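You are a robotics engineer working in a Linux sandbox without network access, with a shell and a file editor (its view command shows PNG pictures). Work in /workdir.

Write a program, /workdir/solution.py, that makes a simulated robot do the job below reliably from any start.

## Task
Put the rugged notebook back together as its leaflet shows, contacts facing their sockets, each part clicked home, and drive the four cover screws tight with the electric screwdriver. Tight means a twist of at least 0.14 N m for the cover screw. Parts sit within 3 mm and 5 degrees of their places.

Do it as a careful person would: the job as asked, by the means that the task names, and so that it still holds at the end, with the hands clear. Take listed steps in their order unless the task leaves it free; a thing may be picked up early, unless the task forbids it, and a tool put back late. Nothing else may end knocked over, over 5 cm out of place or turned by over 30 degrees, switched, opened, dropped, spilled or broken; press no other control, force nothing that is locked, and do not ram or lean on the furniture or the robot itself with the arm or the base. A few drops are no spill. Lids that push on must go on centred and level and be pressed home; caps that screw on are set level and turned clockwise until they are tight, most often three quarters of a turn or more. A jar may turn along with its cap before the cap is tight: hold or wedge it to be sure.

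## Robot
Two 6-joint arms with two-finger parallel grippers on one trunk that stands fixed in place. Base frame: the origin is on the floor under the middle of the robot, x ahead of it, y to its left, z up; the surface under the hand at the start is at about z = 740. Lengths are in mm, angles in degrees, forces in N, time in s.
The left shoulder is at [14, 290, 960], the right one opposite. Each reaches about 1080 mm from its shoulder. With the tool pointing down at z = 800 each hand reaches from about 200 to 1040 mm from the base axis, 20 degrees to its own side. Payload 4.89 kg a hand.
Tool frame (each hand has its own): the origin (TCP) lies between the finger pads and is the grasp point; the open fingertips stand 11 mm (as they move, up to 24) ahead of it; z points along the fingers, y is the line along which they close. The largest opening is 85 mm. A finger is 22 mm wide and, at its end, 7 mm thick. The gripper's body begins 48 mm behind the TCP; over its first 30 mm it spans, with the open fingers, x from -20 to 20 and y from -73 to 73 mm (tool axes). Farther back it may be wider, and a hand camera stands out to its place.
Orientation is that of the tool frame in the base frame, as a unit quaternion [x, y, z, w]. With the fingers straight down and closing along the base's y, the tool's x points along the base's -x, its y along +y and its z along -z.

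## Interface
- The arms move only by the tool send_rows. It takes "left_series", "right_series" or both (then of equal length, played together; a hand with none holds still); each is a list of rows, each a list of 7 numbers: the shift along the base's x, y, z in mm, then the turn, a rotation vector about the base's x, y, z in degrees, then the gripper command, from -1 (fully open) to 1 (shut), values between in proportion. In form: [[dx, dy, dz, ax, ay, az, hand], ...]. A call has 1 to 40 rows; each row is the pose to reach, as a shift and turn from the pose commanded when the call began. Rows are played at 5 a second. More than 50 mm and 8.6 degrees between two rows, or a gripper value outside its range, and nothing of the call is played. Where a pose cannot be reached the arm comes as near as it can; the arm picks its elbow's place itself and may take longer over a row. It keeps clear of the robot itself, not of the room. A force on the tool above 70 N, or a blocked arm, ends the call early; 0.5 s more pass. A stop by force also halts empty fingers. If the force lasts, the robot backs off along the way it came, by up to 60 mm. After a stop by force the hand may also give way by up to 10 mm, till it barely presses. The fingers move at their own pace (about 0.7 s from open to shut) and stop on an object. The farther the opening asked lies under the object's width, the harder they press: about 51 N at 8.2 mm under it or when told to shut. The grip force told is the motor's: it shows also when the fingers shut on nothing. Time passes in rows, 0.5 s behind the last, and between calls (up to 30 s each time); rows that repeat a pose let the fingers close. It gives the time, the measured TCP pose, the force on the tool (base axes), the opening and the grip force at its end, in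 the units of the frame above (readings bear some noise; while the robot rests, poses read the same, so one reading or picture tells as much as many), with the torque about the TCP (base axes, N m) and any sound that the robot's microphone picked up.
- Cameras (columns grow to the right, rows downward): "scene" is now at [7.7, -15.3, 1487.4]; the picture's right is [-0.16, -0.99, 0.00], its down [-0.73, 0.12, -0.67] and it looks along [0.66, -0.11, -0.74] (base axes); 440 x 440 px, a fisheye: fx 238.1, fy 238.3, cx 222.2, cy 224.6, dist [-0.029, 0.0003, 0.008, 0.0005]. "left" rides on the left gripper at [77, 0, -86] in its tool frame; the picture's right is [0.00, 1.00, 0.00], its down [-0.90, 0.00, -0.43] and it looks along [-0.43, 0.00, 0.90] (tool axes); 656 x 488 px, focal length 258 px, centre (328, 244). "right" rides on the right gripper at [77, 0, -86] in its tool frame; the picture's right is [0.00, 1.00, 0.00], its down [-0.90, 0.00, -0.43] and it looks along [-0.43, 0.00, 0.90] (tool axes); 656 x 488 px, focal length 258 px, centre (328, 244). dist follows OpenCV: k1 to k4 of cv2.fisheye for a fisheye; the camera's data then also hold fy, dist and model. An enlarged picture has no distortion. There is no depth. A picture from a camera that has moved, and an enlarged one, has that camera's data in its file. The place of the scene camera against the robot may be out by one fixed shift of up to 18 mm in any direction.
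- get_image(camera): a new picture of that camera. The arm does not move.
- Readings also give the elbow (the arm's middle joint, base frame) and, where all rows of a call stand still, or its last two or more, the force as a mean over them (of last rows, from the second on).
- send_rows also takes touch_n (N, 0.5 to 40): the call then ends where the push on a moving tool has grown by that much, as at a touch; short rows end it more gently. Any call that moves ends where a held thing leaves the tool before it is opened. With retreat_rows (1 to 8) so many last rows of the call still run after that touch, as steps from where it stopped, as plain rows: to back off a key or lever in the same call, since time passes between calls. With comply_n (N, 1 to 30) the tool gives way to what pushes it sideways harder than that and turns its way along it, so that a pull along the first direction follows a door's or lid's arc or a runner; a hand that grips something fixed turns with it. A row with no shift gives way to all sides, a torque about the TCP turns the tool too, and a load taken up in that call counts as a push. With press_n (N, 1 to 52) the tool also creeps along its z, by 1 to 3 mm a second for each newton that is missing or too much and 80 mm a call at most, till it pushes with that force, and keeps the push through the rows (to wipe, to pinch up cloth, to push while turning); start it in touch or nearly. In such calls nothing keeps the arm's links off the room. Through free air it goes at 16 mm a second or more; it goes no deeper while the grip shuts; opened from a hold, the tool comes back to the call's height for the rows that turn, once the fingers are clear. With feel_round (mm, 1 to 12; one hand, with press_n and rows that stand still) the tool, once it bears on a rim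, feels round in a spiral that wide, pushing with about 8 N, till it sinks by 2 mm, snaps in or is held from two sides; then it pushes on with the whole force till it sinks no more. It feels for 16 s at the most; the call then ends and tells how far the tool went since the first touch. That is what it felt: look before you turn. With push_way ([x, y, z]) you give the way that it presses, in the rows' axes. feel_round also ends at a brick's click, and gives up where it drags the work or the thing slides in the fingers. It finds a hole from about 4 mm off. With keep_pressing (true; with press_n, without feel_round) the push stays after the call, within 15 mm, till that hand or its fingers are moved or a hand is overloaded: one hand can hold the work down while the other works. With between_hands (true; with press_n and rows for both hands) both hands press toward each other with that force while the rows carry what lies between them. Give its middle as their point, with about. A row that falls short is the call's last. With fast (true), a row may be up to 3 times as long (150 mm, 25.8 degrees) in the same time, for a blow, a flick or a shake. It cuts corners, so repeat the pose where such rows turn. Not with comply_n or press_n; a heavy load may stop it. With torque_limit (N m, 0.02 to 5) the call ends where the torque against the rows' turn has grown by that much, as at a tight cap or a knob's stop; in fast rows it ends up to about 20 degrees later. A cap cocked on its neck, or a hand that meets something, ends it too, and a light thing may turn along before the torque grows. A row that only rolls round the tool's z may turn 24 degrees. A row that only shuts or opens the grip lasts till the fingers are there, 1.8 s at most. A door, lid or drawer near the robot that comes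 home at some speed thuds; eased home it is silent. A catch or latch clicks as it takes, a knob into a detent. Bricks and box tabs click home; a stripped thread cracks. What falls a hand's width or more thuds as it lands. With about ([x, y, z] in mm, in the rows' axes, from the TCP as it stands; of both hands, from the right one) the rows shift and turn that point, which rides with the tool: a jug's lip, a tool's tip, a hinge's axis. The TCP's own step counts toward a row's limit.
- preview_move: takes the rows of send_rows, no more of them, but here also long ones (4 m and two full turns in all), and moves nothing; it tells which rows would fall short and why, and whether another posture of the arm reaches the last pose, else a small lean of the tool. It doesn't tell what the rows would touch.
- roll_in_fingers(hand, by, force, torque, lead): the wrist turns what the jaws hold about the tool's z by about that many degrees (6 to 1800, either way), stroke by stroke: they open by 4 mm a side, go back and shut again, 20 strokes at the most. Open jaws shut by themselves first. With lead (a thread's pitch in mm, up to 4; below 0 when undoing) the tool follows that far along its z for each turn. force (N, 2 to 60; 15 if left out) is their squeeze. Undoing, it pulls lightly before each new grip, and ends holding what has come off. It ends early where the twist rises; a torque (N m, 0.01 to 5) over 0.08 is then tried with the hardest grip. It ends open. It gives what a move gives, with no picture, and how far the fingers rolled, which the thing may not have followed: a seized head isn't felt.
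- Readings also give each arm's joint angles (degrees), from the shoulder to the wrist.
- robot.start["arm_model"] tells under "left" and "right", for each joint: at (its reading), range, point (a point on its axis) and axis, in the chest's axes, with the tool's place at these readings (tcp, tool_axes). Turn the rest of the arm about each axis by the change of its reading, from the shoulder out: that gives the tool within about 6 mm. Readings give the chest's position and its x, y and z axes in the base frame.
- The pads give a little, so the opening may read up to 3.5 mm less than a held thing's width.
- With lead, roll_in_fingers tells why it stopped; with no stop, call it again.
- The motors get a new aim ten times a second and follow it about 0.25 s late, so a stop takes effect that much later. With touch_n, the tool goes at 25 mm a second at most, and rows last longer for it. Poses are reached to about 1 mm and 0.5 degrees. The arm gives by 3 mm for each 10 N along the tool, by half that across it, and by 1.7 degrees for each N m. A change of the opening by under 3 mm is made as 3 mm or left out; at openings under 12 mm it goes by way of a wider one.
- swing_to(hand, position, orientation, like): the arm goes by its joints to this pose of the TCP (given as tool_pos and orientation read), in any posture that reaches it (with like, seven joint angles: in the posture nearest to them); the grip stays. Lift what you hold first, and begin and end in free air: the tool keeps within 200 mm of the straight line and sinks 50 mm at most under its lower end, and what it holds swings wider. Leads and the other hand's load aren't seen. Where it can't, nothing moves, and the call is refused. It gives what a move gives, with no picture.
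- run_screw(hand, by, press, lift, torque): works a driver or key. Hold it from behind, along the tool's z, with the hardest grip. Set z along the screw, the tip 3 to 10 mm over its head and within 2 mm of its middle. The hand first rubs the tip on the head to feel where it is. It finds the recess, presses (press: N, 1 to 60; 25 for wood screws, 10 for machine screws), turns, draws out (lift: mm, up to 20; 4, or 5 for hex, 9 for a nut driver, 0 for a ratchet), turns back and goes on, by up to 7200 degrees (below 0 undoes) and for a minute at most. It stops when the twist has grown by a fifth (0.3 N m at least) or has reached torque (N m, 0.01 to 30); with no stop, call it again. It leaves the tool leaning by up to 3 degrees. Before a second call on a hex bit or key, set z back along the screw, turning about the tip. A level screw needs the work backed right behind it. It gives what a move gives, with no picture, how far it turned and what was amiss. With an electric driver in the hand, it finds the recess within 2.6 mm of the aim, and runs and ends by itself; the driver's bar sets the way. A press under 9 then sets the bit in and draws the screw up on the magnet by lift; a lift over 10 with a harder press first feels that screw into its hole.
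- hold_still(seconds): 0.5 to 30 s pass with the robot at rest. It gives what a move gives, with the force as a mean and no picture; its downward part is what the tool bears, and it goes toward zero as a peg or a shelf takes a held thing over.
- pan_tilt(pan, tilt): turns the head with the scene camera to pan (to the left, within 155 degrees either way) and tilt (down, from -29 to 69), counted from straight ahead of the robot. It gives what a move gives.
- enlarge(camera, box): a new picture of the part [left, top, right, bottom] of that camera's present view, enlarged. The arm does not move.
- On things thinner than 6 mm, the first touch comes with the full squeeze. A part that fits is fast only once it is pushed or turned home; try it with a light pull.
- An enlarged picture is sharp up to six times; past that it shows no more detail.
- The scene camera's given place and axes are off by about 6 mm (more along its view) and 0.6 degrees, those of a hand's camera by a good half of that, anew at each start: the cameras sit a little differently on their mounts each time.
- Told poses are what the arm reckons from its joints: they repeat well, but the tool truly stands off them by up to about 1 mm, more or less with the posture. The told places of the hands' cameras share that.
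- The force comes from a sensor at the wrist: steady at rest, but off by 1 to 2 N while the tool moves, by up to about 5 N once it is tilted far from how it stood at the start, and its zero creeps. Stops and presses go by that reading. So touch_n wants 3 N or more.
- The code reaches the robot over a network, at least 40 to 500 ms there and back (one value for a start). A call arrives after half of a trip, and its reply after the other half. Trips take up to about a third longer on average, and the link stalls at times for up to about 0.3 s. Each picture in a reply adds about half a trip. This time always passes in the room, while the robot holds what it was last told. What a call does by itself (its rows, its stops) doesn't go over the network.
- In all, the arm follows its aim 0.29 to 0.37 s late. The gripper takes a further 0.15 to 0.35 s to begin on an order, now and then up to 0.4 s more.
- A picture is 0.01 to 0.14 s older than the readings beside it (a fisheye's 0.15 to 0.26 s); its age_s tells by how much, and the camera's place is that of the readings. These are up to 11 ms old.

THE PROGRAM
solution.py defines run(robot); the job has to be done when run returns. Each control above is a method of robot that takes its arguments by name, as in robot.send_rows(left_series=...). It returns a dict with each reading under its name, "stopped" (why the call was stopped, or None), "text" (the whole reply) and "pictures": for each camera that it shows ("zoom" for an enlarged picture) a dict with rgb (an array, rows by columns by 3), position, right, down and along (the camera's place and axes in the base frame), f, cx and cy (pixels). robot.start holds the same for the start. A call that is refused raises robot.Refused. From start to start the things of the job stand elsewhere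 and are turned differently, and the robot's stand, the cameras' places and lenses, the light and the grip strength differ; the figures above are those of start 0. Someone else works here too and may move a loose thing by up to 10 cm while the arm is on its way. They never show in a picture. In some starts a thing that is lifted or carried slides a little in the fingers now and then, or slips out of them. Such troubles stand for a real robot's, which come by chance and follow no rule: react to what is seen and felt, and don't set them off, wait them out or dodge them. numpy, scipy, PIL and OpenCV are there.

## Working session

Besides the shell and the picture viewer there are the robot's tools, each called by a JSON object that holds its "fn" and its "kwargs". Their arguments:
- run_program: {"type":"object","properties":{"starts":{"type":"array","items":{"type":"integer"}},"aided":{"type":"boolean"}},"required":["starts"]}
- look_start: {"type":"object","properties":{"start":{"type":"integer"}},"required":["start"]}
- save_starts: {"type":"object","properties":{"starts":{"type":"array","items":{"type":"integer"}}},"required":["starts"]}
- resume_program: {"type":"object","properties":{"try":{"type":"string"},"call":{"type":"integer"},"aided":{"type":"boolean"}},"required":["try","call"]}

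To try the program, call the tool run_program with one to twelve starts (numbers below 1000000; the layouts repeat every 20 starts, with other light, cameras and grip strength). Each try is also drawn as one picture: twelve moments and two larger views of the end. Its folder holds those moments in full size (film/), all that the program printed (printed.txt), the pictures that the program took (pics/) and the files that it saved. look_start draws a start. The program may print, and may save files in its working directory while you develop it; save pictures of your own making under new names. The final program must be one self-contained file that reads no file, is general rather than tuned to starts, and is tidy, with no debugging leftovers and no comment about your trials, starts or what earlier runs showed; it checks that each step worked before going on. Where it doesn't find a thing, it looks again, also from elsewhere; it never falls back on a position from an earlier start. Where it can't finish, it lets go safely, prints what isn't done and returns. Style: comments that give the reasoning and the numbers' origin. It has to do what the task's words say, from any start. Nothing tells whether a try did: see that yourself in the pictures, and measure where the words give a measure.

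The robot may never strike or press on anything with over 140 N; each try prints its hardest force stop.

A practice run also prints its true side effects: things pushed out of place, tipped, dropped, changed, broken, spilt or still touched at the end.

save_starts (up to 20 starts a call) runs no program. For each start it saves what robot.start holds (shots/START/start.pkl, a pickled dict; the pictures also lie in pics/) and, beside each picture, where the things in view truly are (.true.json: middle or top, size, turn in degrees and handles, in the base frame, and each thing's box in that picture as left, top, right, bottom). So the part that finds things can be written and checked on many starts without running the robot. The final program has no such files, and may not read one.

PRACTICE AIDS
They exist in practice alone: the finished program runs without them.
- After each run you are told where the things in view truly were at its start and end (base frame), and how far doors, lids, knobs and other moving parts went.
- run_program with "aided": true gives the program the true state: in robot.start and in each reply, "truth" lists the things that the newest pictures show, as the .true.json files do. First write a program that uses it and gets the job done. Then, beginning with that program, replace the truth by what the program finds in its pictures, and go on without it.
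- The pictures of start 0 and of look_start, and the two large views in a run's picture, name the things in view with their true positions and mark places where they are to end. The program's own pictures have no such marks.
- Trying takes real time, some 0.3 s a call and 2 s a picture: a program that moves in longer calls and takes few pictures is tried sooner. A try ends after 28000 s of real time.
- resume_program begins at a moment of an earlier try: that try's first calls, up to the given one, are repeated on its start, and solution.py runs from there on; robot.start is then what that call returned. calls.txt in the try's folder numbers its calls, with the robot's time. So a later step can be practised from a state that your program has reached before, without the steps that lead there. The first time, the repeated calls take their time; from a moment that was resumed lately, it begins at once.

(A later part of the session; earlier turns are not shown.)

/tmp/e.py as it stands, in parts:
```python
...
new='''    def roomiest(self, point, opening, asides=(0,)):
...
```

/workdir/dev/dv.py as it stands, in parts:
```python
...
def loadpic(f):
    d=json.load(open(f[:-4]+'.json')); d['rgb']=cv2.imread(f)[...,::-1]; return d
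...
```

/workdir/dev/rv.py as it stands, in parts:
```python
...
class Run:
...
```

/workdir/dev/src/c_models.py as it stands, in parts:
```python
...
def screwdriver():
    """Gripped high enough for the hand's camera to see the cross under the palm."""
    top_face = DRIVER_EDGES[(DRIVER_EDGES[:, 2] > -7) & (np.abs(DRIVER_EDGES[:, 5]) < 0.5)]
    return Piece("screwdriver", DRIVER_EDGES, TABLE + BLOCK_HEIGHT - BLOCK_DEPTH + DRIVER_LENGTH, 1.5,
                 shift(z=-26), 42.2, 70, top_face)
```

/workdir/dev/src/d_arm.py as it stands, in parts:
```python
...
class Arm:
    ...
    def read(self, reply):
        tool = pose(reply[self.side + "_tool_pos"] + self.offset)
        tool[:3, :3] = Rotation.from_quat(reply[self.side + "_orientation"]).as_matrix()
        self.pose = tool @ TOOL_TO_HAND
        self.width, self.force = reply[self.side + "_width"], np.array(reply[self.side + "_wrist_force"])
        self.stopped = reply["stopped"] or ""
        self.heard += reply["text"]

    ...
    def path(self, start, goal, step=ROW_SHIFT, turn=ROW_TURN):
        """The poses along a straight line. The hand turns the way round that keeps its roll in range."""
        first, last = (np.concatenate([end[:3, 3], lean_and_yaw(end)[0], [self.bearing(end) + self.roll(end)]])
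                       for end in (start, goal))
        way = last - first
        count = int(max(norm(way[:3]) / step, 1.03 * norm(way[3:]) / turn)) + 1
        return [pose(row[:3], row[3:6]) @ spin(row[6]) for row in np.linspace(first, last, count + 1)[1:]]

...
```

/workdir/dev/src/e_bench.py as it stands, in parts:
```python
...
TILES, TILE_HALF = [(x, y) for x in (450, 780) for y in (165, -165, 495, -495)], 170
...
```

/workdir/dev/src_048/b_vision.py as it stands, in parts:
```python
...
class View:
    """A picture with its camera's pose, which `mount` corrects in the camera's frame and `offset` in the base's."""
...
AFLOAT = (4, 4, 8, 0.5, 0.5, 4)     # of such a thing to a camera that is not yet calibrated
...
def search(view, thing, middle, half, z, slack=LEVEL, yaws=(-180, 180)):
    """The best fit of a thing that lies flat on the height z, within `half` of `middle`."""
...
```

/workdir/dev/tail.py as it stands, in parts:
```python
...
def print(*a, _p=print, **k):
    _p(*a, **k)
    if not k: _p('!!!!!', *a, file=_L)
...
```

View /workdir/runs/056_start118/film.png

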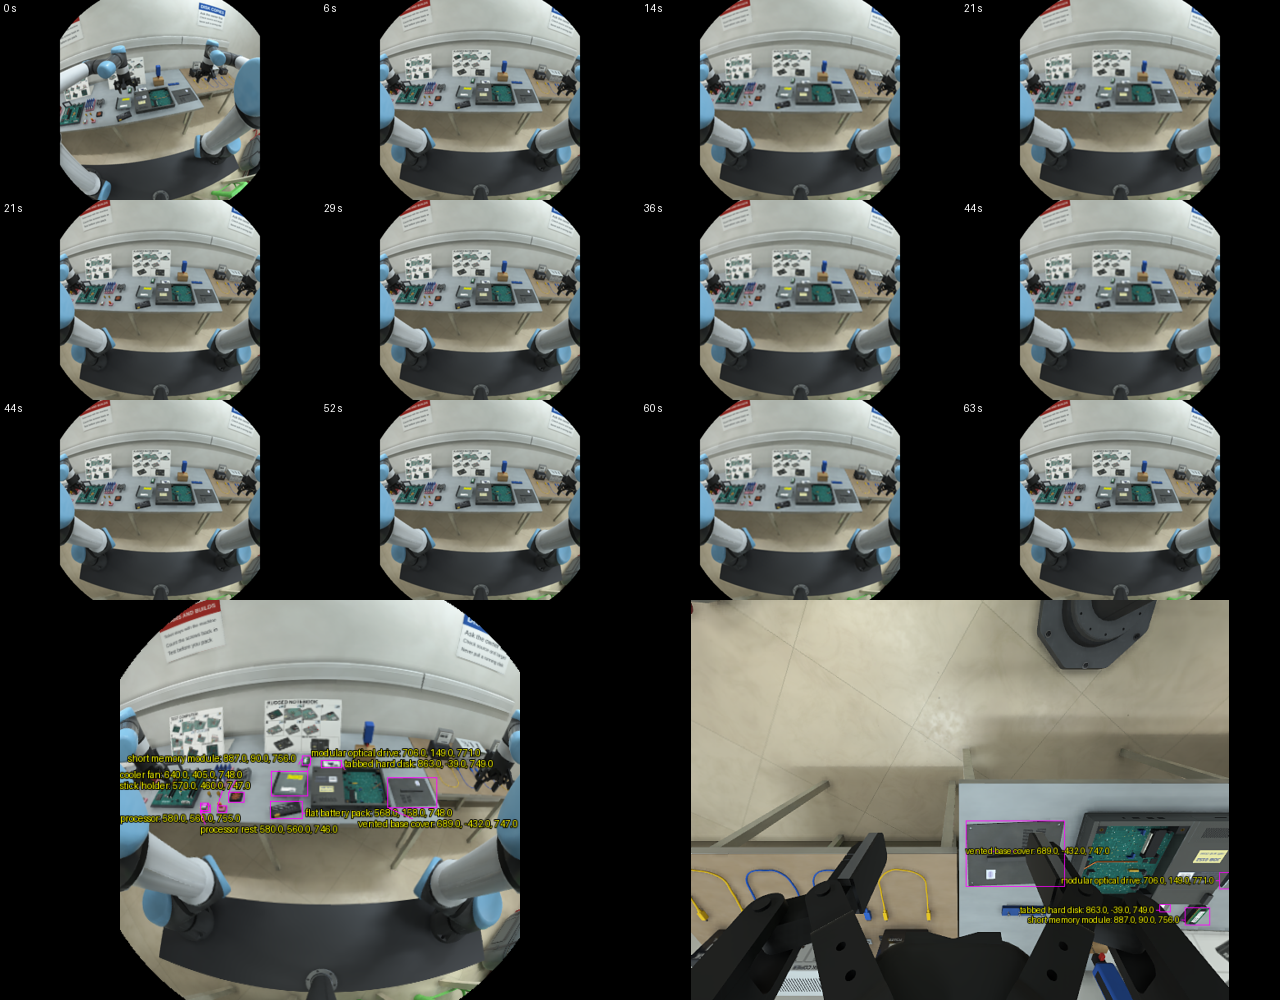

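```bash
cd /workdir && cat dev/src/e_bench.py
```

```text
# ----------------------------------------------------------------------------------------------
# The bench: finding things on it and getting about over it
# ----------------------------------------------------------------------------------------------

# The TCP's height on the way. It keeps fingertips and loads over the notebook's feet, 50 above the table,
# and is no higher, so that whatever slips does not fall far.
WAY_HEIGHT = TABLE + 92
HANDLE_RADIUS = 27.0    # over the corners of the driver's handle
# The part of the table that the arms reach, in squares that one enlarged picture resolves.
TILES, TILE_HALF = [(x, y) for x in (450, 780) for y in (165, -165, 495, -495)], 170
# The clear ground round the notebook, in its frame. The hands keep to it: beyond stand the leaflet and other gear.
BENCH_LOW, BENCH_HIGH = (-270, -400), (275, 590)
PATCH_HALF = 145    # of the squares of it that one enlarged picture from a hand resolves a screw in


def within(frame, low, high, point):
    """Whether the point is over the rectangle with these corners in that frame."""
    local = apply(inv(frame), point)[:2]
    return np.all((local >= low) & (local <= high))


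def flat_on_table(frame):
    return pose((frame[0, 3], frame[1, 3], TABLE), (0, 0, yaw_of(frame)))


def gap(first, second, radius):
    """How far a point on the rim of a thing moves from one of its poses to the other, at the most."""
    between = inv(first) @ second
    return norm(between[:3, 3]) + radius * np.radians(norm(rotation_vector(between)))


class Bench:
    def __init__(self, robot):
        self.robot = robot
        self.arms = [Arm(robot, "left"), Arm(robot, "right")]
        self.notebook = Thing("notebook", NOTEBOOK_EDGES, TABLE, 3)
        self.driver = screwdriver()
        self.upright = None                # the top of the standing driver, the one tall thing among the work
        self.scene_offset = np.zeros(3)    # what the scene camera's told place is out by
        self.tiles = []

    # -- Getting about

    def clearance(self, arm, hand):
        """The gap between the standing driver and the hand or its wrist."""
        if self.upright is None:
            return np.inf
        centres, radii = arm.balls(hand)
        beside, over = norm((centres - self.upright)[:, :2], axis=1) - HANDLE_RADIUS, centres[:, 2] - self.upright[2]
        return min(np.hypot(np.maximum(beside, 0), np.maximum(over, 0)) - radii)

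    def move(self, arm, goal, opening=None, height=WAY_HEIGHT):
        """Up to the way's height, across and down; round the robot's side of the driver, or over it, if need be.

        The fingers go to the new `opening` only once they are up.
        """
        def ends(height):
            return [arm.within_reach(raised(end, height - end[2, 3]), end[:3, 3], 2) if end[2, 3] < height else end
                    for end in (arm.aim, goal)]

        def clear(route):
            gaps = [self.clearance(arm, hand)
                    for start, end in zip(route, route[1:]) for hand in [start] + arm.path(start, end, 15)]
            return min(gaps) >= min(20, gaps[0], gaps[-1]) - 1

        route = ends(height)
        if not clear(route):
            route[1:1] = [moved_to(end, (min(end[0, 3], self.upright[0] - 150), end[1, 3], end[2, 3])) for end in route]
        if not clear(route):
            route = ends(self.upright[2] + 60)
        for point in route:
            if not np.allclose(point, arm.aim) and not np.allclose(point, goal):
                arm.go(point)
            arm.opening = arm.opening if opening is None else opening
        arm.go(goal, settle=1)

    def park(self, arm):
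        """Out to its own side, clear of the work, of the other arm and of the scene camera's view."""
        place = shift(430, arm.sign * 560, TABLE + 310)
        if norm(arm.aim[:3, 3] - place[:3, 3]) > 10:
            self.move(arm, place)

    def travel(self, arm, goal, opening=None, height=WAY_HEIGHT):
        self.park(self.arms[arm is self.arms[0]])
        self.move(arm, goal, opening, height)

    def set_down(self, arm, hand, opening):
        """Carries what the fingers hold to about this pose of the hand, feels it down and lets go."""
        self.move(arm, raised(hand, 25))
        arm.feel(arm.aim, raised(hand, -3), step=1.5)
        arm.set_fingers(opening)

    def arm_for(self, point):
        """The arm that is at work already, if it reaches the point with ease, else the nearer one."""
        return min(self.arms,
                   key=lambda arm: max(750, norm(point - arm.shoulder)) + 0.01 * norm(point - arm.aim[:3, 3]))

    def choose(self, grip, places, turns=(0, 180)):
        """The arm and the variant of the grip that leave most room at each of the thing's `places`.

        The grip may be turned about the fingers, or leant in the plane of the pads where a straight one
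        is out of reach. Else the camera is best on the robot's side, away from the leaflet's stand.
        """
        def merit(arm, turn, lean):
            hands = [place @ grip @ spin(turn) @ pose(turn=(0, lean, 0)) for place in places]
            reach = min(min(arm.spare_reach(hand), ROLL_RANGE - abs(arm.roll(hand))) for hand in hands)
            room = min(self.clearance(arm, hand) for hand in hands)
            return (20 * min(reach, 3) + min(room, 20) - 2 * abs(lean) - 0.05 * abs(yaw_of(hands[0]))
                    + 0.005 * arm.sign * sum(hand[1, 3] for hand in hands))

        arm, turn, lean = max(itertools.product(self.arms, turns, range(-12, 13)), key=lambda option: merit(*option))
        return arm, grip @ spin(turn) @ pose(turn=(0, lean, 0))

    # -- Finding things

    def survey(self):
        """Enlarged pictures of the whole table from the scene camera, with the arms out of the way."""
        for arm in self.arms:
            self.park(arm)
        scene = self.robot.get_image(camera="scene")["pictures"]["scene"]
        axes, size = np.array([scene["right"], scene["down"], scene["along"]]), np.array(scene["rgb"].shape[1::-1])
        self.tiles = []
        for tile in TILES:
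            corners = square(tile, TILE_HALF + 70, TABLE) + square(tile, TILE_HALF - 40, self.driver.rest + 20)
            rays = (np.array(corners) - scene["position"]) @ axes.T
            angles = np.arctan2(norm(rays[:, :2], axis=1), rays[:, 2])    # a fisheye draws angles, near enough
            pixels = (scene["cx"], scene["cy"]) + scene["f"] * angles[:, None] * unit(rays[:, :2])
            self.tiles.append(self.robot.enlarge(camera="scene", box=zoom_box(pixels, size))["pictures"]["zoom"])

    def seen_in_survey(self, thing, slack=LEVEL):
        """The likeliest few poses of the thing in the last survey."""
        fits = [search(View(picture, offset=self.scene_offset), thing, tile, TILE_HALF, thing.rest, slack)
                for picture, tile in zip(self.tiles, TILES)]
        fits.sort(key=lambda found: -found.merit)
        return [found.pose for found in fits[:3] if found.merit > 0.5]

    def overlook(self, y):
        """Four pictures from high up, with their middles, of the bench's depth round this y of the notebook's."""
        middle = apply(self.notebook.pose, (0, y, 0))
        arm = self.arms[int(y < 0)]
        self.travel(arm, arm.viewpoint(middle, 450), OPEN)
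        return [(arm.look(square(each, PATCH_HALF + 40, TABLE)), each) for each in square(middle, PATCH_HALF, TABLE)]

    def calibrate(self, arm, first):
        """Finds the notebook and how the arm's camera really sits on its mount, from the four nuts.

        Turning the hand tells an offset of the camera from one of the notebook; changes of height
        and lean tell a tilt of the camera from an offset. The first arm says where the notebook
        is, and the second one's readings are shifted to agree.
        """
        nuts, sightings = [(x, y, NUT_HEIGHT) for x, y in HOLES], []
        for yaw, lean, height in ((0, 0, 270), (80, 0, 250), (0, 25, 260), (-80, 0, 250), (0, 0, 200)):
            places = apply(self.notebook.pose, nuts)
            self.travel(arm, arm.viewpoint(places.mean(0), height, yaw, lean), OPEN)
            if first and not sightings:
                view = arm.look(apply(self.notebook.pose, NOTEBOOK_EDGES[:, :3]), margin=45)
                found = search(view, self.notebook, places.mean(0), 60, TABLE, AFLOAT)
                if found.merit < FOUND:
                    raise Trouble("the notebook is not where it seemed to be")
                self.notebook.pose, places = flat_on_table(found.pose), apply(found.pose, nuts)
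            view = arm.look(places, margin=35)
            for nut, place in zip(nuts, places):
                found = best(fit([view], NUT, guess, (5, 5, 3, 0.01, 0.01, 0.01), 1)
                             for guess in candidates(view, NUT, place, 15, place[2], 0.6, [0], 2))
                if found.score > 0.5 and found.seen == 1:
                    sightings.append((view, nut, view.project(found.position)))

        def misses(values):
            notebook, mount = self.notebook.pose @ pose(values[:3], values[3:6]), pose(values[6:9], values[9:])
            # A nut is seen to 0.3 mm from 250 mm off. The notebook lies flat, and a hand's camera
            # is out by some mm and half a degree.
            return np.concatenate([(view.pixels(apply(inv(view.told @ mount) @ notebook, nut)) - pixel)
                                   * 250 / view.focal / 0.3 for view, nut, pixel in sightings]
                                  + [values / (20, 20, 0.7, 0.1, 0.1, 5, 5, 5, 8, 0.5, 0.5, 0.5)])

        result = least_squares(misses, np.zeros(12), loss="soft_l1")
        if len(sightings) < 12 or np.median(np.abs(result.fun)) > 1:
            raise Trouble("the notebook's nuts do not show clearly")
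        seen = self.notebook.pose @ pose(result.x[:3], result.x[3:6])
        if first:
            self.notebook.pose = flat_on_table(seen)
        arm.correct(pose(result.x[6:9], result.x[9:]), (self.notebook.pose - seen)[:3, 3])

    def get_bearings(self):
        """Finds the notebook and the driver from afar, then calibrates the cameras on the notebook."""
        self.robot.pan_tilt(pan=0, tilt=50)
        self.survey()
        notebooks, drivers = (self.seen_in_survey(thing, AFLOAT) for thing in (self.notebook, self.driver))
        if not notebooks or not drivers:
            raise Trouble("the notebook or the screwdriver is not in sight")
        self.notebook.pose = flat_on_table(notebooks[0])
        self.upright = np.array([*drivers[0][:2, 3], self.driver.rest])
        for arm in self.arms[::-1]:
            self.calibrate(arm, arm is self.arms[1])
        error = (self.notebook.pose - notebooks[0])[:3, 3]
        self.scene_offset, self.driver.pose = self.scene_offset + error, pose(error) @ drivers[0]
        self.locate(self.driver)
        self.upright = self.driver.pose[:3, 3]

    def hover_over(self, point, height):
        """Brings a camera over the point, or as near to that as the standing driver allows; returns its arm."""
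        arm = self.arm_for(point)
        hand = arm.viewpoint(point, height, off=15)
        while self.clearance(arm, hand) < 15:
            hand = arm.within_reach(shift(-10, 0, 10) @ hand, point)
        self.travel(arm, hand, OPEN)
        return arm

    def examine(self, thing, point, heights):
        """Looks for the thing from right above `point`: close by, then as far off as it may have been moved."""
        for _ in range(3):
            if not within(self.notebook.pose, BENCH_LOW, BENCH_HIGH, point):
                break
            arm, tried = self.hover_over(point, 170 + thing.radius), []
            for half, z in itertools.product((35, 140), heights):
                if z == heights[0]:
                    view = arm.look(square(point, half + thing.radius, z))
                tried.append((settle_pose([view], thing, search(view, thing, point, half, z).pose), view))
                if tried[-1][0].merit > SURE:
                    break
            found, view = max(tried, key=lambda each: each[0].merit)
            if found.merit < 0.5:
                return None
            moved, point = norm(found.position[:2] - point[:2]), found.position
            if moved < 50:
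                thing.pose = found.pose
                return view if found.merit > FOUND else None
        return None

    def places_to_look(self, thing):
        """Where it was last seen, where the survey showed it, and where it seems to be from high over the bench."""
        if thing.pose is not None:
            yield thing.pose[:3, 3]
        yield from (guess[:3, 3] for guess in self.seen_in_survey(thing))
        for y in (-140, 330):
            fits = [search(view, thing, middle, PATCH_HALF + 10, thing.rest, AFLOAT)
                    for view, middle in self.overlook(y)]
            yield from (found.position for found in sorted(fits, key=lambda found: -found.merit) if found.merit > 0.45)

    def locate(self, thing, heights=()):
        """Sets the thing's pose and returns the picture that shows it. `heights` are others that it may lie on."""
        for point in self.places_to_look(thing):
            view = self.examine(thing, np.array([*point[:2], thing.rest]), [thing.rest, *(set(heights) - {thing.rest})])
            if view:
                return view
        raise Trouble(f"the {thing.name} is nowhere to be seen")

    def find_notebook(self):
        """Looks for the notebook anew. The calibrated pose is the finer one, and is kept if it still holds."""
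        known = self.notebook.pose
        self.locate(self.notebook)
        seen = flat_on_table(self.notebook.pose)
        self.notebook.pose = known if gap(known, seen, 100) < 2.5 else seen

    def see_notebook(self, arm):
        """The notebook's pose as seen from where the hand stands, which takes out the arm's own error there.

        If it has been moved, its new pose is noted and None is returned. The fingers and their load
        may hide up to two thirds of its edges, so it is the better fit that counts, not the score.
        """
        known, yaw = self.notebook.pose, yaw_of(self.notebook.pose)
        view = arm.look(apply(known, self.notebook.edges[:, :3]), margin=25)
        here = fit([view], self.notebook.edges, known, (0.5, 0.5, 0.1, 0.02, 0.02, 0.1), 1.5)
        there = search(view, self.notebook, known[:3, 3], 110, TABLE, yaws=(yaw - 15, yaw + 15))
        if max(here.merit, there.merit) < 0.25:
            raise Trouble("the notebook is no longer where it was")
        if there.merit < here.merit + 0.06 or gap(known, flat_on_table(there.pose), 100) < 2.5:
            return here.pose
        self.notebook.pose = flat_on_table(there.pose)
        return None
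```

```bash
cd /workdir && cat dev/src/b_vision.py; grep -n "def screwdriver" -B22 -A16 dev/src/c_models.py; cat dev/rv.py
```

```text
# ----------------------------------------------------------------------------------------------
# Seeing: every thing is a set of edges, found coarsely in a view from above and then fitted
# ----------------------------------------------------------------------------------------------

# An edge is told by the colour difference across it (weights of red, green and blue), which
# holds up under any light far better than the colours themselves. BLACK is darker than a grey top
# and less green than the notebook's main board, which is just as dark.
LIGHT, DARK, EITHER, YELLOW, BLUE, GREEN, BLACK = range(7)
TONES = np.array([[1 / 3, 1 / 3, 1 / 3], [-1 / 3, -1 / 3, -1 / 3], [1 / 3, 1 / 3, 1 / 3],
                  [0.5, 0.5, -1], [-0.75, -0.25, 1], [-1, 1, 0], [1, -1, -0.5]], np.float32)
BLACK_LEVEL = 25.0    # added to the brightness that a step is divided by, so that grain in shadows counts little
FAINTEST = 0.06       # the least relative step that counts as an edge


# When an edge shows, as bounds on the cosine between its outward direction and the way to the camera.
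# A block's outline is its top edge on the far side and its foot on the near side; a round wall's
# outline is where the view grazes it.
ALWAYS, FAR_SIDE, NEAR_SIDE, GRAZED = (-2, 2), (-2, 0), (0, 2), (-0.13, 0.13)


def line(start, end, tone, outward, pitch=3.0, shows=ALWAYS):
    """Edge points as rows: place, direction along the edge, direction out of the patch, tone, when it shows."""
    start, end = np.asarray(start, float), np.asarray(end, float)
    count = max(2, int(round(norm(end - start) / pitch)))
    share = (np.arange(count)[:, None] + 0.5) / count
    rest = np.concatenate([unit(end - start), outward, [tone], shows])
    return np.hstack([start + share * (end - start), np.tile(rest, (count, 1))])


def rectangle(x0, x1, y0, y1, z, tone, pitch=3.0, shows=ALWAYS):
    return np.vstack([line((x0, y0, z), (x1, y0, z), tone, (0, -1, 0), pitch, shows),
                      line((x0, y1, z), (x1, y1, z), tone, (0, 1, 0), pitch, shows),
                      line((x0, y0, z), (x0, y1, z), tone, (-1, 0, 0), pitch, shows),
                      line((x1, y0, z), (x1, y1, z), tone, (1, 0, 0), pitch, shows)])


def block(x0, x1, y0, y1, foot, top, tone, pitch=3.0):
    return np.vstack([rectangle(x0, x1, y0, y1, top, tone, pitch, FAR_SIDE),
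                      rectangle(x0, x1, y0, y1, foot, tone, pitch, NEAR_SIDE)])


def disc(x, y, z, radius, tone, count=16, shows=ALWAYS):
    angle = np.arange(count) * 2 * np.pi / count
    out = np.column_stack([np.cos(angle), np.sin(angle), np.zeros(count)])
    return np.hstack([(x, y, z) + radius * out, np.cross((0, 0, 1), out), out, np.tile([tone, *shows], (count, 1))])


def rod(start, end, radius, tone, pitch, first=(1, 0, 0), second=(0, 1, 0), angles=range(0, 360, 15)):
    """The outline of a round wall about a line, over the angles from the direction `first` toward `second`."""
    outs = [np.cos(a) * np.array(first) + np.sin(a) * np.array(second) for a in np.radians(angles)]
    return np.vstack([line(start + radius * out, end + radius * out, tone, out, pitch, GRAZED) for out in outs])


def rounded_block(low, high, radius, tone, pitch):
    """The outline of a block with opposite corners `low` and `high` whose twelve edges are rounded."""
    middle, half, axes = np.add(low, high) / 2, np.subtract(high, low) / 2 - radius, np.eye(3)
    parts = []
    for k in range(3):
        for first, second in itertools.product((axes[k - 1], -axes[k - 1]), (axes[k - 2], -axes[k - 2])):
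            centre, along = middle + (first + second) * half, axes[k] * half
            parts.append(rod(centre - along, centre + along, radius, tone, pitch, first, second, range(0, 91, 15)))
    return np.vstack(parts)


def placed(edges, frame):
    turn = frame[:3, :3].T
    return np.hstack([apply(frame, edges[:, :3]), edges[:, 3:6] @ turn, edges[:, 6:9] @ turn, edges[:, 9:]])


def showing(edges, eye):
    """Which of the edge points show from the place `eye`."""
    sight = eye - edges[:, :3]
    sight -= edges[:, 3:6] * np.sum(sight * edges[:, 3:6], axis=1, keepdims=True)
    cosine = np.sum(edges[:, 6:9] * unit(sight), axis=1)
    return (cosine >= edges[:, 10]) & (cosine <= edges[:, 11])


class View:
    """A picture with its camera's pose, which `mount` corrects in the camera's frame and `offset` in the base's."""

    def __init__(self, picture, mount=np.eye(4), offset=(0, 0, 0)):
        self.image = cv2.GaussianBlur(np.asarray(picture["rgb"], np.float32), (0, 0), 0.7)
        axes = np.array([picture["right"], picture["down"], picture["along"]], float).T
        self.told = pose(np.add(picture["position"], offset))
        self.told[:3, :3] = Rotation.from_matrix(axes).as_matrix()
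        self.camera = self.told @ mount
        self.focal = picture["f"]
        self.centre = np.array([picture["cx"], picture["cy"]]) - 0.5    # pixel centres count from 0

    def pixels(self, local):
        return self.centre + self.focal * local[..., :2] / np.maximum(local[..., 2:], 1.0)

    def project(self, points):
        return self.pixels(apply(inv(self.camera), points))

    def inside(self, pixels, margin=3):
        height, width = self.image.shape[:2]
        return np.all((pixels >= margin) & (pixels <= (width - 1 - margin, height - 1 - margin)), axis=-1)

    def sample(self, pixels):
        pixels = pixels.astype(np.float32)
        return cv2.remap(self.image, pixels[..., 0], pixels[..., 1], cv2.INTER_LINEAR,
                         borderMode=cv2.BORDER_REPLICATE)

    def on_level(self, pixels, z):
        """Where the rays through these pixels meet the level plane at height z."""
        pixels = np.asarray(pixels, float)
        rays = np.concatenate([(pixels - self.centre) / self.focal, np.ones(pixels.shape[:-1] + (1,))], -1)
        rays = rays @ self.camera[:3, :3].T
        return self.camera[:3, 3] + rays * (z - self.camera[2, 3]) / np.minimum(rays[..., 2:], -1e-3)

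    def from_above(self, middle, half, z, grain):
        """The square round `middle` on the level z, redrawn with rows along x and columns along y."""
        steps = np.arange(-round(half / grain), round(half / grain) + 1) * grain
        x, y = np.meshgrid(middle[0] + steps, middle[1] + steps, indexing="ij")
        pixels = self.project(np.dstack([x, y, np.full(x.shape, z)]))
        size = grain * self.focal / norm(self.camera[:3, 3] - (middle[0], middle[1], z))
        smooth = cv2.GaussianBlur(self.image, (0, 0), max(0.3, 0.4 * size))    # against aliasing
        drawn = cv2.remap(smooth, *np.moveaxis(pixels.astype(np.float32), -1, 0), cv2.INTER_LINEAR,
                          borderMode=cv2.BORDER_REPLICATE)
        return drawn, self.inside(pixels), np.dstack([x, y])


def candidates(view, edges, middle, half, z, grain, yaws, keep=6):
    """The level poses, on the height z and within `half` of `middle`, whose edges best meet the picture's."""
    level = np.median(edges[:, 2])
    eye = view.camera[:3, 3] - (middle[0], middle[1], z)
    pad = int(np.ceil((norm(edges[:, :2], axis=1).max() + np.ptp(edges[:, 2])) / grain)) + 1
    drawn, seen, ground = view.from_above(middle, half + pad * grain, z + level, grain)
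    brightness = cv2.blur(drawn.mean(2), (5, 5)) + BLACK_LEVEL
    directions, answers = 24, {}
    for tone in set(edges[:, 9].astype(int)):
        channel = drawn @ TONES[tone]
        fall = -np.dstack([cv2.Sobel(channel, cv2.CV_32F, 0, 1), cv2.Sobel(channel, cv2.CV_32F, 1, 0)]) / 4
        steepness = norm(fall, axis=2) / brightness
        strength, fall = seen * steepness / (steepness + 2 * FAINTEST), unit(fall)
        for k in range(directions):
            angle = 2 * np.pi * k / directions
            match = fall @ np.float32([np.cos(angle), np.sin(angle)])
            match = np.abs(match) if tone == EITHER else np.maximum(match, 0)
            answers[tone, k] = cv2.GaussianBlur(np.float32(strength * match ** 4), (3, 3), 0)
    size = drawn.shape[0] - 2 * pad
    found = []
    for yaw in yaws:
        turned = placed(edges, spin(yaw))
        turned = turned[showing(turned, eye)]
        turned = turned[np.linspace(0, len(turned) - 1, min(len(turned), 140)).astype(int)]
        # Points above or below the drawn level appear shifted along the line of sight.
        flat = eye[:2] + (turned[:, :2] - eye[:2]) * (eye[2] - level) / (eye[2] - turned[:, 2:3])
        cells = np.clip(np.round(flat / grain).astype(int) + pad, 0, 2 * pad)
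        ways = np.round(np.arctan2(turned[:, 7], turned[:, 6]) / (2 * np.pi) * directions).astype(int) % directions
        total = np.zeros((size, size), np.float32)
        for (row, column), way, tone in zip(cells, ways, turned[:, 9].astype(int)):
            total += answers[tone, way][row:row + size, column:column + size]
        for _ in range(min(keep, 4)):
            _, best, _, (column, row) = cv2.minMaxLoc(total)
            found.append((best / len(turned), *ground[row + pad, column + pad], yaw))
            cv2.circle(total, (column, row), 4, 0, -1)
    chosen = []
    for _, x, y, yaw in sorted(found, reverse=True):
        if all(np.hypot(x - a, y - b) > 4 * grain or abs(wrap(yaw - c)) > 20 for a, b, c in chosen):
            chosen.append((x, y, yaw))
            if len(chosen) == keep:
                break
    return [pose((x, y, z), (0, 0, yaw)) for x, y, yaw in chosen]


def nearest_edges(view, local, reach):
    """For edge points given in the camera's frame: where the picture's edge is, within `reach` mm.

    Returns its pixel, the direction across it, the mm that a pixel spans there, whether the point
    is in the picture and whether an edge was met.
    """
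    at = view.pixels(local[:, :3])
    along = unit(view.pixels(local[:, :3] + local[:, 3:6]) - at)
    across = along[:, ::-1] * (1, -1)
    across *= np.sign(np.sum(across * (view.pixels(local[:, :3] + local[:, 6:9]) - at), axis=1))[:, None]
    scale = np.maximum(local[:, 2], 1.0) / view.focal
    span = np.maximum(reach / scale, 2.0)    # never less than two pixels
    half = int(min(np.ceil(np.median(span)), 40)) + 2
    offsets = np.arange(-half, half + 1)
    ladder = at[:, None] + offsets[None, :, None] * across[:, None]
    profile = sum(view.sample(ladder + side * along[:, None]) for side in (-1.2, 0, 1.2)) / 3
    tones = local[:, 9].astype(int)
    channel = np.einsum("nkc,nc->nk", profile, TONES[tones])
    fall = channel[:, :-2] - channel[:, 2:]
    fall[tones == EITHER] = np.abs(fall[tones == EITHER])
    strength = fall / (cv2.blur(profile.mean(2), (7, 1))[:, 1:-1] + BLACK_LEVEL)
    before, peak, after = fall[:, :-2], fall[:, 1:-1], fall[:, 2:]
    strength, offsets = np.maximum(strength[:, 1:-1], 0), offsets[2:-2]
    merit = np.where((peak >= before) & (peak > after) & (strength > FAINTEST),
                     strength / (strength + 0.3) * np.exp(-(offsets / span[:, None]) ** 2), 0)
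    rows, best = np.arange(len(at)), merit.argmax(1)
    before, peak, after = before[rows, best], peak[rows, best], after[rows, best]
    offset = offsets[best] + 0.5 * (before - after) / np.minimum(before - 2 * peak + after, -1e-6)
    visible = view.inside(at) & (local[:, 2] > 20) & showing(local, np.zeros(3))
    met = visible & (merit[rows, best] > 0)
    return at + np.where(met, offset, 0)[:, None] * across, across, scale, visible, met


class Fit:
    """A fitted pose. `score` is the share of the edge points in view that lie on an edge, `seen` the share in view."""

    def __init__(self, frame, score, seen):
        self.pose, self.position, self.score, self.seen = frame, frame[:3, 3], score, seen
        self.merit = score * min(1.0, seen / 0.7)    # a scrap at the picture's border proves little


def fit(views, edges, guess, slack, reach=3.0):
    """Fits the edges to the pictures, starting from the pose `guess` and looking `reach` mm to either side.

    `slack` is how far the guess may be expected to be off: x, y, z in mm and three turns in
    degrees, in the thing's own frame.
    """
    slack, change = np.asarray(slack, float), np.zeros(6)
    to_cameras = [inv(view.camera) @ guess for view in views]

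    def misses(values):
        points = apply(pose(values[:3], values[3:]), edges[:, :3])
        return np.concatenate([np.sum((view.pixels(apply(frame, points)) - at) * across, axis=1) * scale
                               for view, frame, (at, across, scale, _, _) in zip(views, to_cameras, found)])

    for stage in np.geomspace(reach, 0.5, 4 + 2 * int(reach > 2) + 2 * int(reach > 5)):
        local = [placed(edges, frame @ pose(change[:3], change[3:])) for frame in to_cameras]
        found = [nearest_edges(view, points, stage) for view, points in zip(views, local)]
        scale, visible, met = (np.concatenate([each[k] for each in found]) for k in (2, 3, 4))
        miss = misses(change)
        slope = np.column_stack([(misses(change + 0.01 * step) - miss) / 0.01 for step in np.eye(6)])
        step = np.zeros(6)
        for width in (1.0, 0.7, 0.5, 0.4):
            weight = met / (1 + ((miss + slope @ step) / np.maximum(width * stage, 0.6 * scale)) ** 2) ** 2
            # Neighbouring points share their errors, so a picture counts as 30 points good to 0.2 mm.
            weight *= 30 * len(views) / max(met.sum(), 30) / max(0.2, 0.2 * stage) ** 2
            step = -np.linalg.solve(slope.T @ (slope * weight[:, None]) + np.diag(slack ** -2),
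                                    slope.T @ (weight * miss) + change / slack ** 2)
        change += step
    on_edge = met & (np.abs(misses(change)) < np.maximum(0.45, 0.8 * scale))
    turned_to_camera = sum(showing(points, np.zeros(3)).sum() for points in local)
    return Fit(guess @ pose(change[:3], change[3:]), on_edge.sum() / max(visible.sum(), 1),
               visible.sum() / max(turned_to_camera, 1))


FOUND, SURE = 0.6, 0.8    # a true fit has 0.8 to 1 of its edges met, a chance one about a half
LEVEL = (4, 4, 0.5, 0.2, 0.2, 4)    # the slack of a thing that lies flat on a known height
AFLOAT = (4, 4, 8, 0.5, 0.5, 4)     # of such a thing to a camera that is not yet calibrated
ASKEW = (6, 6, 10, 10, 10, 6)       # of one that may lean on something
HELD = (2, 1, 4, 1.5, 4, 1)         # in the hand's frame: a held thing slides and swings in the plane of the pads
SPOT = (1.5, 1.5, 0.2, 0.01, 0.01, 0.01)    # of a small round mark on a known height


def best(fits):
    return max(fits, key=lambda found: found.merit)


def square(middle, half, z):
    return [(middle[0] + x, middle[1] + y, z) for x in (-half, half) for y in (-half, half)]


def search(view, thing, middle, half, z, slack=LEVEL, yaws=(-180, 180)):
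    """The best fit of a thing that lies flat on the height z, within `half` of `middle`."""
    step = np.degrees(1.6 * thing.grain / thing.radius)    # a turn that moves its rim by under two pixels
    guesses = candidates(view, thing.outline, middle, half, z, thing.grain, np.arange(*yaws, step), 4)
    found = best(fit([view], thing.edges, guess, slack, 2 * thing.grain) for guess in guesses)
    if np.ptp(yaws) < 360:
        return found
    # The outlines look the same end for end, so the other way round always gets a hearing.
    return best([found, fit([view], thing.edges, found.pose @ spin(180), slack, 2 * thing.grain)])


def settle_pose(views, thing, guess):
    """The fit near `guess`; flat on its height unless it fits clearly better leaning."""
    flat = fit(views, thing.edges, guess, LEVEL)
    if not isinstance(thing, Part):
        return flat
    leans = [(0, 0)] + [(x, y) for x in (-9, 0, 9) for y in (-9, 0, 9) if (x or y) and flat.merit < SURE]
    askew = best(fit(views, thing.edges, guess @ pose(turn=(*lean, 0)), ASKEW, 5) for lean in leans)
    return askew if askew.merit > flat.merit + 0.08 else flat


def changes(before, after, middle, half, z, known):
    """Small patches that differ between two pictures from one pose, other than at the `known` points.

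    Returns how plain each one is and its pixel in the later picture.
    """
    grain, near = 0.6, np.ones((5, 5))    # the pose repeats to two pixels of this size
    old, seen, _ = before.from_above(middle, half + 15, z, grain)
    new, also_seen, ground = after.from_above(middle, half + 15, z, grain)
    old, new = np.log(old + BLACK_LEVEL), np.log(new + BLACK_LEVEL)
    new -= cv2.GaussianBlur(new - old, (0, 0), 15 / grain)    # the light and the exposure drift
    change = np.maximum(new - cv2.dilate(old, near), cv2.erode(old, near) - new).max(2).clip(0, 0.2) * seen * also_seen
    for point in after.on_level(after.project(known), z):
        change[norm(ground - point[:2], axis=2) < 10] = 0
    patches = cv2.GaussianBlur(change, (0, 0), 3 / grain) - cv2.GaussianBlur(change, (0, 0), 9 / grain)
    patches[np.abs(ground - middle[:2]).max(2) > half] = 0
    peaks = (patches == cv2.dilate(patches, np.ones((41, 41)))) & (patches > 0.04)    # a screw has about 0.1
    return [(plain, after.project((*point, z))) for plain, point in zip(patches[peaks], ground[peaks])]


def match_silhouette(view, solids, postures, middle, half):
    """Finds a small thing of bare metal, whose outline melts into a grey top while its facets and threads stand out.

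    It is made of convex `solids` and has one of the `postures` on the level of `middle`. Returns by how
    much it is richer in detail than the 4 mm round it (0 to 1), and its pose.
    """
    grain, border = 0.15, 20
    drawn, seen, ground = view.from_above(middle, half + border, middle[2], grain)
    grey = np.log(drawn.mean(2) + BLACK_LEVEL)
    # Detail is what varies both ways within 3 mm, so that straight seams and vent stripes do not count.
    detail = np.sqrt(np.abs(cv2.cornerMinEigenVal(grey, 19)))
    detail = np.float32(seen * detail / (detail + 2.5 * np.median(detail) + 1e-9))
    eye, centre, found = view.camera[:3, 3] - middle, round(border / grain), []
    for posture in postures:
        inside = np.zeros((2 * centre + 1,) * 2, np.float32)
        for points in (apply(posture, solid) for solid in solids):
            flat = eye[:2] + (points[:, :2] - eye[:2]) * eye[2] / (eye[2] - points[:, 2:])
            cv2.fillConvexPoly(inside, cv2.convexHull(np.int32(flat[:, ::-1] / grain + centre + 0.5)), 1)
        ring = np.abs(cv2.distanceTransform(np.uint8(1 - inside), cv2.DIST_L2, 3) * grain - 2.5) < 1.5
        pattern = np.float32(inside - ring * inside.sum() / ring.sum())
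        _, score, _, (column, row) = cv2.minMaxLoc(cv2.matchTemplate(detail, pattern, cv2.TM_CCORR))
        # Weighed so that a posture which explains more of the detail wins over one that fits a part of it.
        found.append((score * grain / np.sqrt(90 * inside.sum()),
                      pose((*ground[row + centre, column + centre], middle[2])) @ posture))
    return max(found, key=lambda each: each[0])
108-    """A part of the notebook. `seat` is its place in the notebook's frame, `span` how far aside it can be gripped."""
109-
110-    def __init__(self, name, edges, rest, grain, grip, width, opening, seat, leeway=6, span=0):
111-        super().__init__(name, edges, rest, grain, grip, width, opening, leeway=leeway)
112-        self.seat, self.span = pose(seat), span
113-        self.baulked = None    # its pose when the fingers last failed to take it
114-
115-
116-def parts_in_order():
117-    """The leaflet's steps. The grips leave the fingertips just clear of whatever lies under the pads."""
118-    return [Part("memory module", MEMORY_EDGES, TABLE + 14, 1.5, shift(z=19.7), 30, 44, (-52, 56.7, 24), 4, 28),
119-            Part("hard disk", DISK_EDGES, TABLE, 1.5, shift(z=33) @ spin(90), 4.2, 20, (-50, -30.3, 17)),
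120-            Part("battery", BATTERY_EDGES, TABLE, 2, shift(z=25) @ spin(90), 54, 68, (55.8, 0, 17), 2, 54),
121-            Part("optical drive", DRIVE_EDGES, TABLE + 19.3, 2, shift(0, 68, 37.9), 9.9, 22, (0.3, 172.5, 19.8)),
122-            Part("base cover", COVER_EDGES, TABLE, 2.5, shift(z=28.5), 12.9, 28, (0, 0, 37))]
123-
124-
125-def cover_screw():
126-    """Gripped with the fingertips 1 mm over the stand and the head between the pads' ends."""
127-    return Piece("screw", SCREW_ON_BLUE, TABLE + 4, 0.5, shift(z=31.2), 8.7, 20)
128-
129-
130:def screwdriver():
131-    """Gripped high enough for the hand's camera to see the cross under the palm."""
132-    top_face = DRIVER_EDGES[(DRIVER_EDGES[:, 2] > -7) & (np.abs(DRIVER_EDGES[:, 5]) < 0.5)]
133-    return Piece("screwdriver", DRIVER_EDGES, TABLE + BLOCK_HEIGHT - BLOCK_DEPTH + DRIVER_LENGTH, 1.5,
134-                 shift(z=-26), 42.2, 70, top_face)
exec(open('/workdir/dev/dv.py').read())
import re
for f in sorted(glob.glob('/workdir/dev/src/[d-z]_*.py')): exec(compile(open(f).read(),f,'exec'))
def T6(v):
    v=[float(x) for x in (v.split() if isinstance(v,str) else v)]; return pose(v[:3],(v[3],v[4],0))@spin(v[5])
class Run:
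    def __init__(s,name):
        s.d='/workdir/runs/'+name; s.L=open(s.d+'/log.txt').read().split('\n')
        st=sorted(glob.glob(s.d+'/state*.pkl'),key=lambda f:int(re.findall(r'state(\d+)',f)[0]))
        s.st=pickle.load(open(st[-1],'rb')); s.mount=dict(zip(('left','right'),s.st['mounts'])); s.off=dict(zip(('left','right'),s.st.get('offsets',[(0,0,0)]*2))); s.N=s.st['things']['notebook']
        s.calls={int(l.split()[0][1:]):(i,l) for i,l in enumerate(s.L) if l.startswith('#')}
        fs=sorted([f for f in glob.glob(s.d+'/pics/*.png') if not os.path.basename(f).startswith('000')],key=lambda f:int(os.path.basename(f).split('_')[0]))
        ns=[n for n,(i,l) in s.calls.items() if l.split()[2] in('enlarge','get_image')]
        s.files=dict(zip(ns[::-1],fs[::-1]))
    def view(s,n):
        h=s.calls[n][1].split()[3]; f=s.files[n]
        return View(loadpic(f),s.mount.get(h,np.eye(4)),s.off.get(h,(0,0,0)))
    def hand(s,n):
        h=s.calls[n][1].split()[3][0]
        for k in range(n,0,-1):
            l=s.calls[k][1]
            if l.split()[2]==h: return T6(re.search(r' \[([-\d. ]+)\] F',l).group(1))
    def before(s,pat):
        "call numbers of the last picture before each line that matches"
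        out=[];n=None;step=None
        for l in s.L:
            if l.startswith('====='): step=int(l.split()[1])
            if l.startswith('#') and ' enlarge ' in l: n=int(l.split()[0][1:])
            if re.search(pat,l) and (not out or out[-1][0]!=n): out.append((n,step,l))
        return out
PARTS=parts_in_order()
def flip(im): return im[::-1,::-1].copy()
```

```bash
cd /workdir && python3 -c "
from PIL import Image
ims=[Image.open(f'runs/056_start118/pics/{n:03d}_zoom.png').convert('RGB') for n in (10,11,13) if __import__('os').path.exists(f'runs/056_start118/pics/{n:03d}_zoom.png')]
print([i.size for i in ims])
W=sum(i.size[0] for i in ims);H=max(i.size[1] for i in ims)
o=Image.new('RGB',(W,H));x=0
for i in ims:o.paste(i,(x,0));x+=i.size[0]
o.save('/tmp/m.png')"; ls runs/056_start118/pics | sed -n 1,30p | tr '\n' ' '
```

```text
[(440, 440), (440, 440), (440, 440)]
000_left.json 000_left.png 000_right.json 000_right.png 000_scene.json 000_scene.png 005_scene.json 005_scene.png 006_zoom.json 006_zoom.png 007_zoom.json 007_zoom.png 008_zoom.json 008_zoom.png 009_zoom.json 009_zoom.png 010_zoom.json 010_zoom.png 011_zoom.json 011_zoom.png 012_zoom.json 012_zoom.png 013_zoom.json 013_zoom.png 016_scene.json 016_scene.png 017_zoom.json 017_zoom.png 018_zoom.json 018_zoom.png 
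```

```bash
cd /workdir && sed -n 1,108p dev/src/c_models.py | grep -n -i -A12 "DRIVER\|BLOCK" | head -80; cat > /tmp/t1.py <<'E'
exec(open('/workdir/dev/rv.py').read())
R=Run('056_start118')
drv=screwdriver()
for n,tile in zip(range(5,13),TILES):
    v=View(loadpic(R.files[n]))
    f=search(v,drv,tile,TILE_HALF,drv.rest,AFLOAT)
    print(n,tile,np.round(f.position,1),round(f.score,2),round(f.seen,2))
E
python3 /tmp/t1.py
```

```text
32:    block(-1.85, 1.85, -13.6, 13.6, 7, 18.6, BLUE, 2)])           # the tab
33-BATTERY_EDGES = np.vstack([
34:    block(-26.9, 26.9, -64.9, 64.9, 0.4, 16.3, BLACK, 4),
35-    rectangle(-27.2, -20.9, 27.9, 50.1, 17.1, YELLOW, 1)])        # the contact patch
36-DRIVE_EDGES = np.vstack([
37-    rectangle(24.5, 51.4, -49.5, 21.5, 12.3, YELLOW),             # the laser warning
38-    rectangle(-51.7, -31.6, -32.7, 33.4, 12.3, EITHER, 4),        # the white label
39-    line((-64, -65.2, 12.3), (64, -65.2, 12.3), EITHER, (0, -1, 0), 6),
40-    line((-64, -65, 12.3), (-64, 60, 12.3), EITHER, (-1, 0, 0), 6),
41-    line((64, -65, 12.3), (64, 60, 12.3), EITHER, (1, 0, 0), 6),
42-    line((-64, 73, 22.3), (64, 73, 22.3), DARK, (0, 1, 0), 4, FAR_SIDE),    # the black bezel
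43-    line((-64, 73, 0.3), (64, 73, 0.3), DARK, (0, 1, 0), 4, NEAR_SIDE),
44-    line((-64, 63, 22.3), (64, 63, 22.3), DARK, (0, -1, 0), 4, FAR_SIDE),
45-    line((-64, 63, 12.3), (64, 63, 12.3), DARK, (0, -1, 0), 4, NEAR_SIDE)])
46-BEZEL_EDGES = line((-64, 72.5, 22.3), (64, 72.5, 22.3), DARK, (0, 1, 0), 4)    # all that shows of the fitted drive
--
72:# The driver's origin is the white cross on the end of its handle, with the bit 220 below it.
73:DRIVER_LENGTH = 220.0
74-CROSS_ARM = np.vstack([line((1.2, 1.2, 0), (5.1, 1.2, 0), LIGHT, (0, 1, 0), 1.1),
75-                       line((1.2, -1.2, 0), (5.1, -1.2, 0), LIGHT, (0, -1, 0), 1.1),
76-                       line((5.1, -1.2, 0), (5.1, 1.2, 0), LIGHT, (1, 0, 0), 1.1)])
77:DRIVER_EDGES = np.vstack([placed(CROSS_ARM, spin(turn)) for turn in (0, 90, 180, 270)]
78:                         + [rounded_block((-21, -21, -107.4), (21, 21, 0), 6.25, BLUE, 4)])
79:BLOCK_HEIGHT, BLOCK_DEPTH = 70.0, 64.0    # the wooden block that it stands in, and how deep
80:BLOCK_HOLE = disc(0, 0, 0, 4.4, DARK)
81:BLOCK_EDGES = np.vstack([block(-35, 35, -52.5, 52.5, 0, BLOCK_HEIGHT, YELLOW, 8),
82:                         placed(BLOCK_HOLE, shift(z=BLOCK_HEIGHT))])
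83-
84-
85-class Thing:
86-    """`rest` is the height of its origin as it is laid out, `grain` the mm to a pixel that a search for it needs."""
87-
88-    def __init__(self, name, edges, rest, grain, outline=None):
89-        self.name, self.edges, self.rest, self.grain = name, edges, rest, grain
90-        self.outline = edges if outline is None else outline    # the edges to search with, all near one level
91-        self.radius = norm(edges[:, :2], axis=1).max()
92-        self.pose = None    # where it was last seen
93-
94-
5 (450, 165) [396.1 138.7 968.6] 0.13 1.0
6 (450, -165) [ 479.2 -112.6  962.5] 0.22 1.0
7 (450, 495) [500.1 560.1 970.1] 0.22 1.0
8 (450, -495) [ 274.7 -630.7  972.5] 0.17 1.0
9 (780, 165) [753.8 166.4 965.5] 0.15 1.0
10 (780, -165) [631.5 -44.7 963.7] 0.16 1.0
11 (780, 495) [647.  422.6 965.1] 0.21 1.0
12 (780, -495) [ 756.1 -546.6  966.5] 0.18 1.0
```

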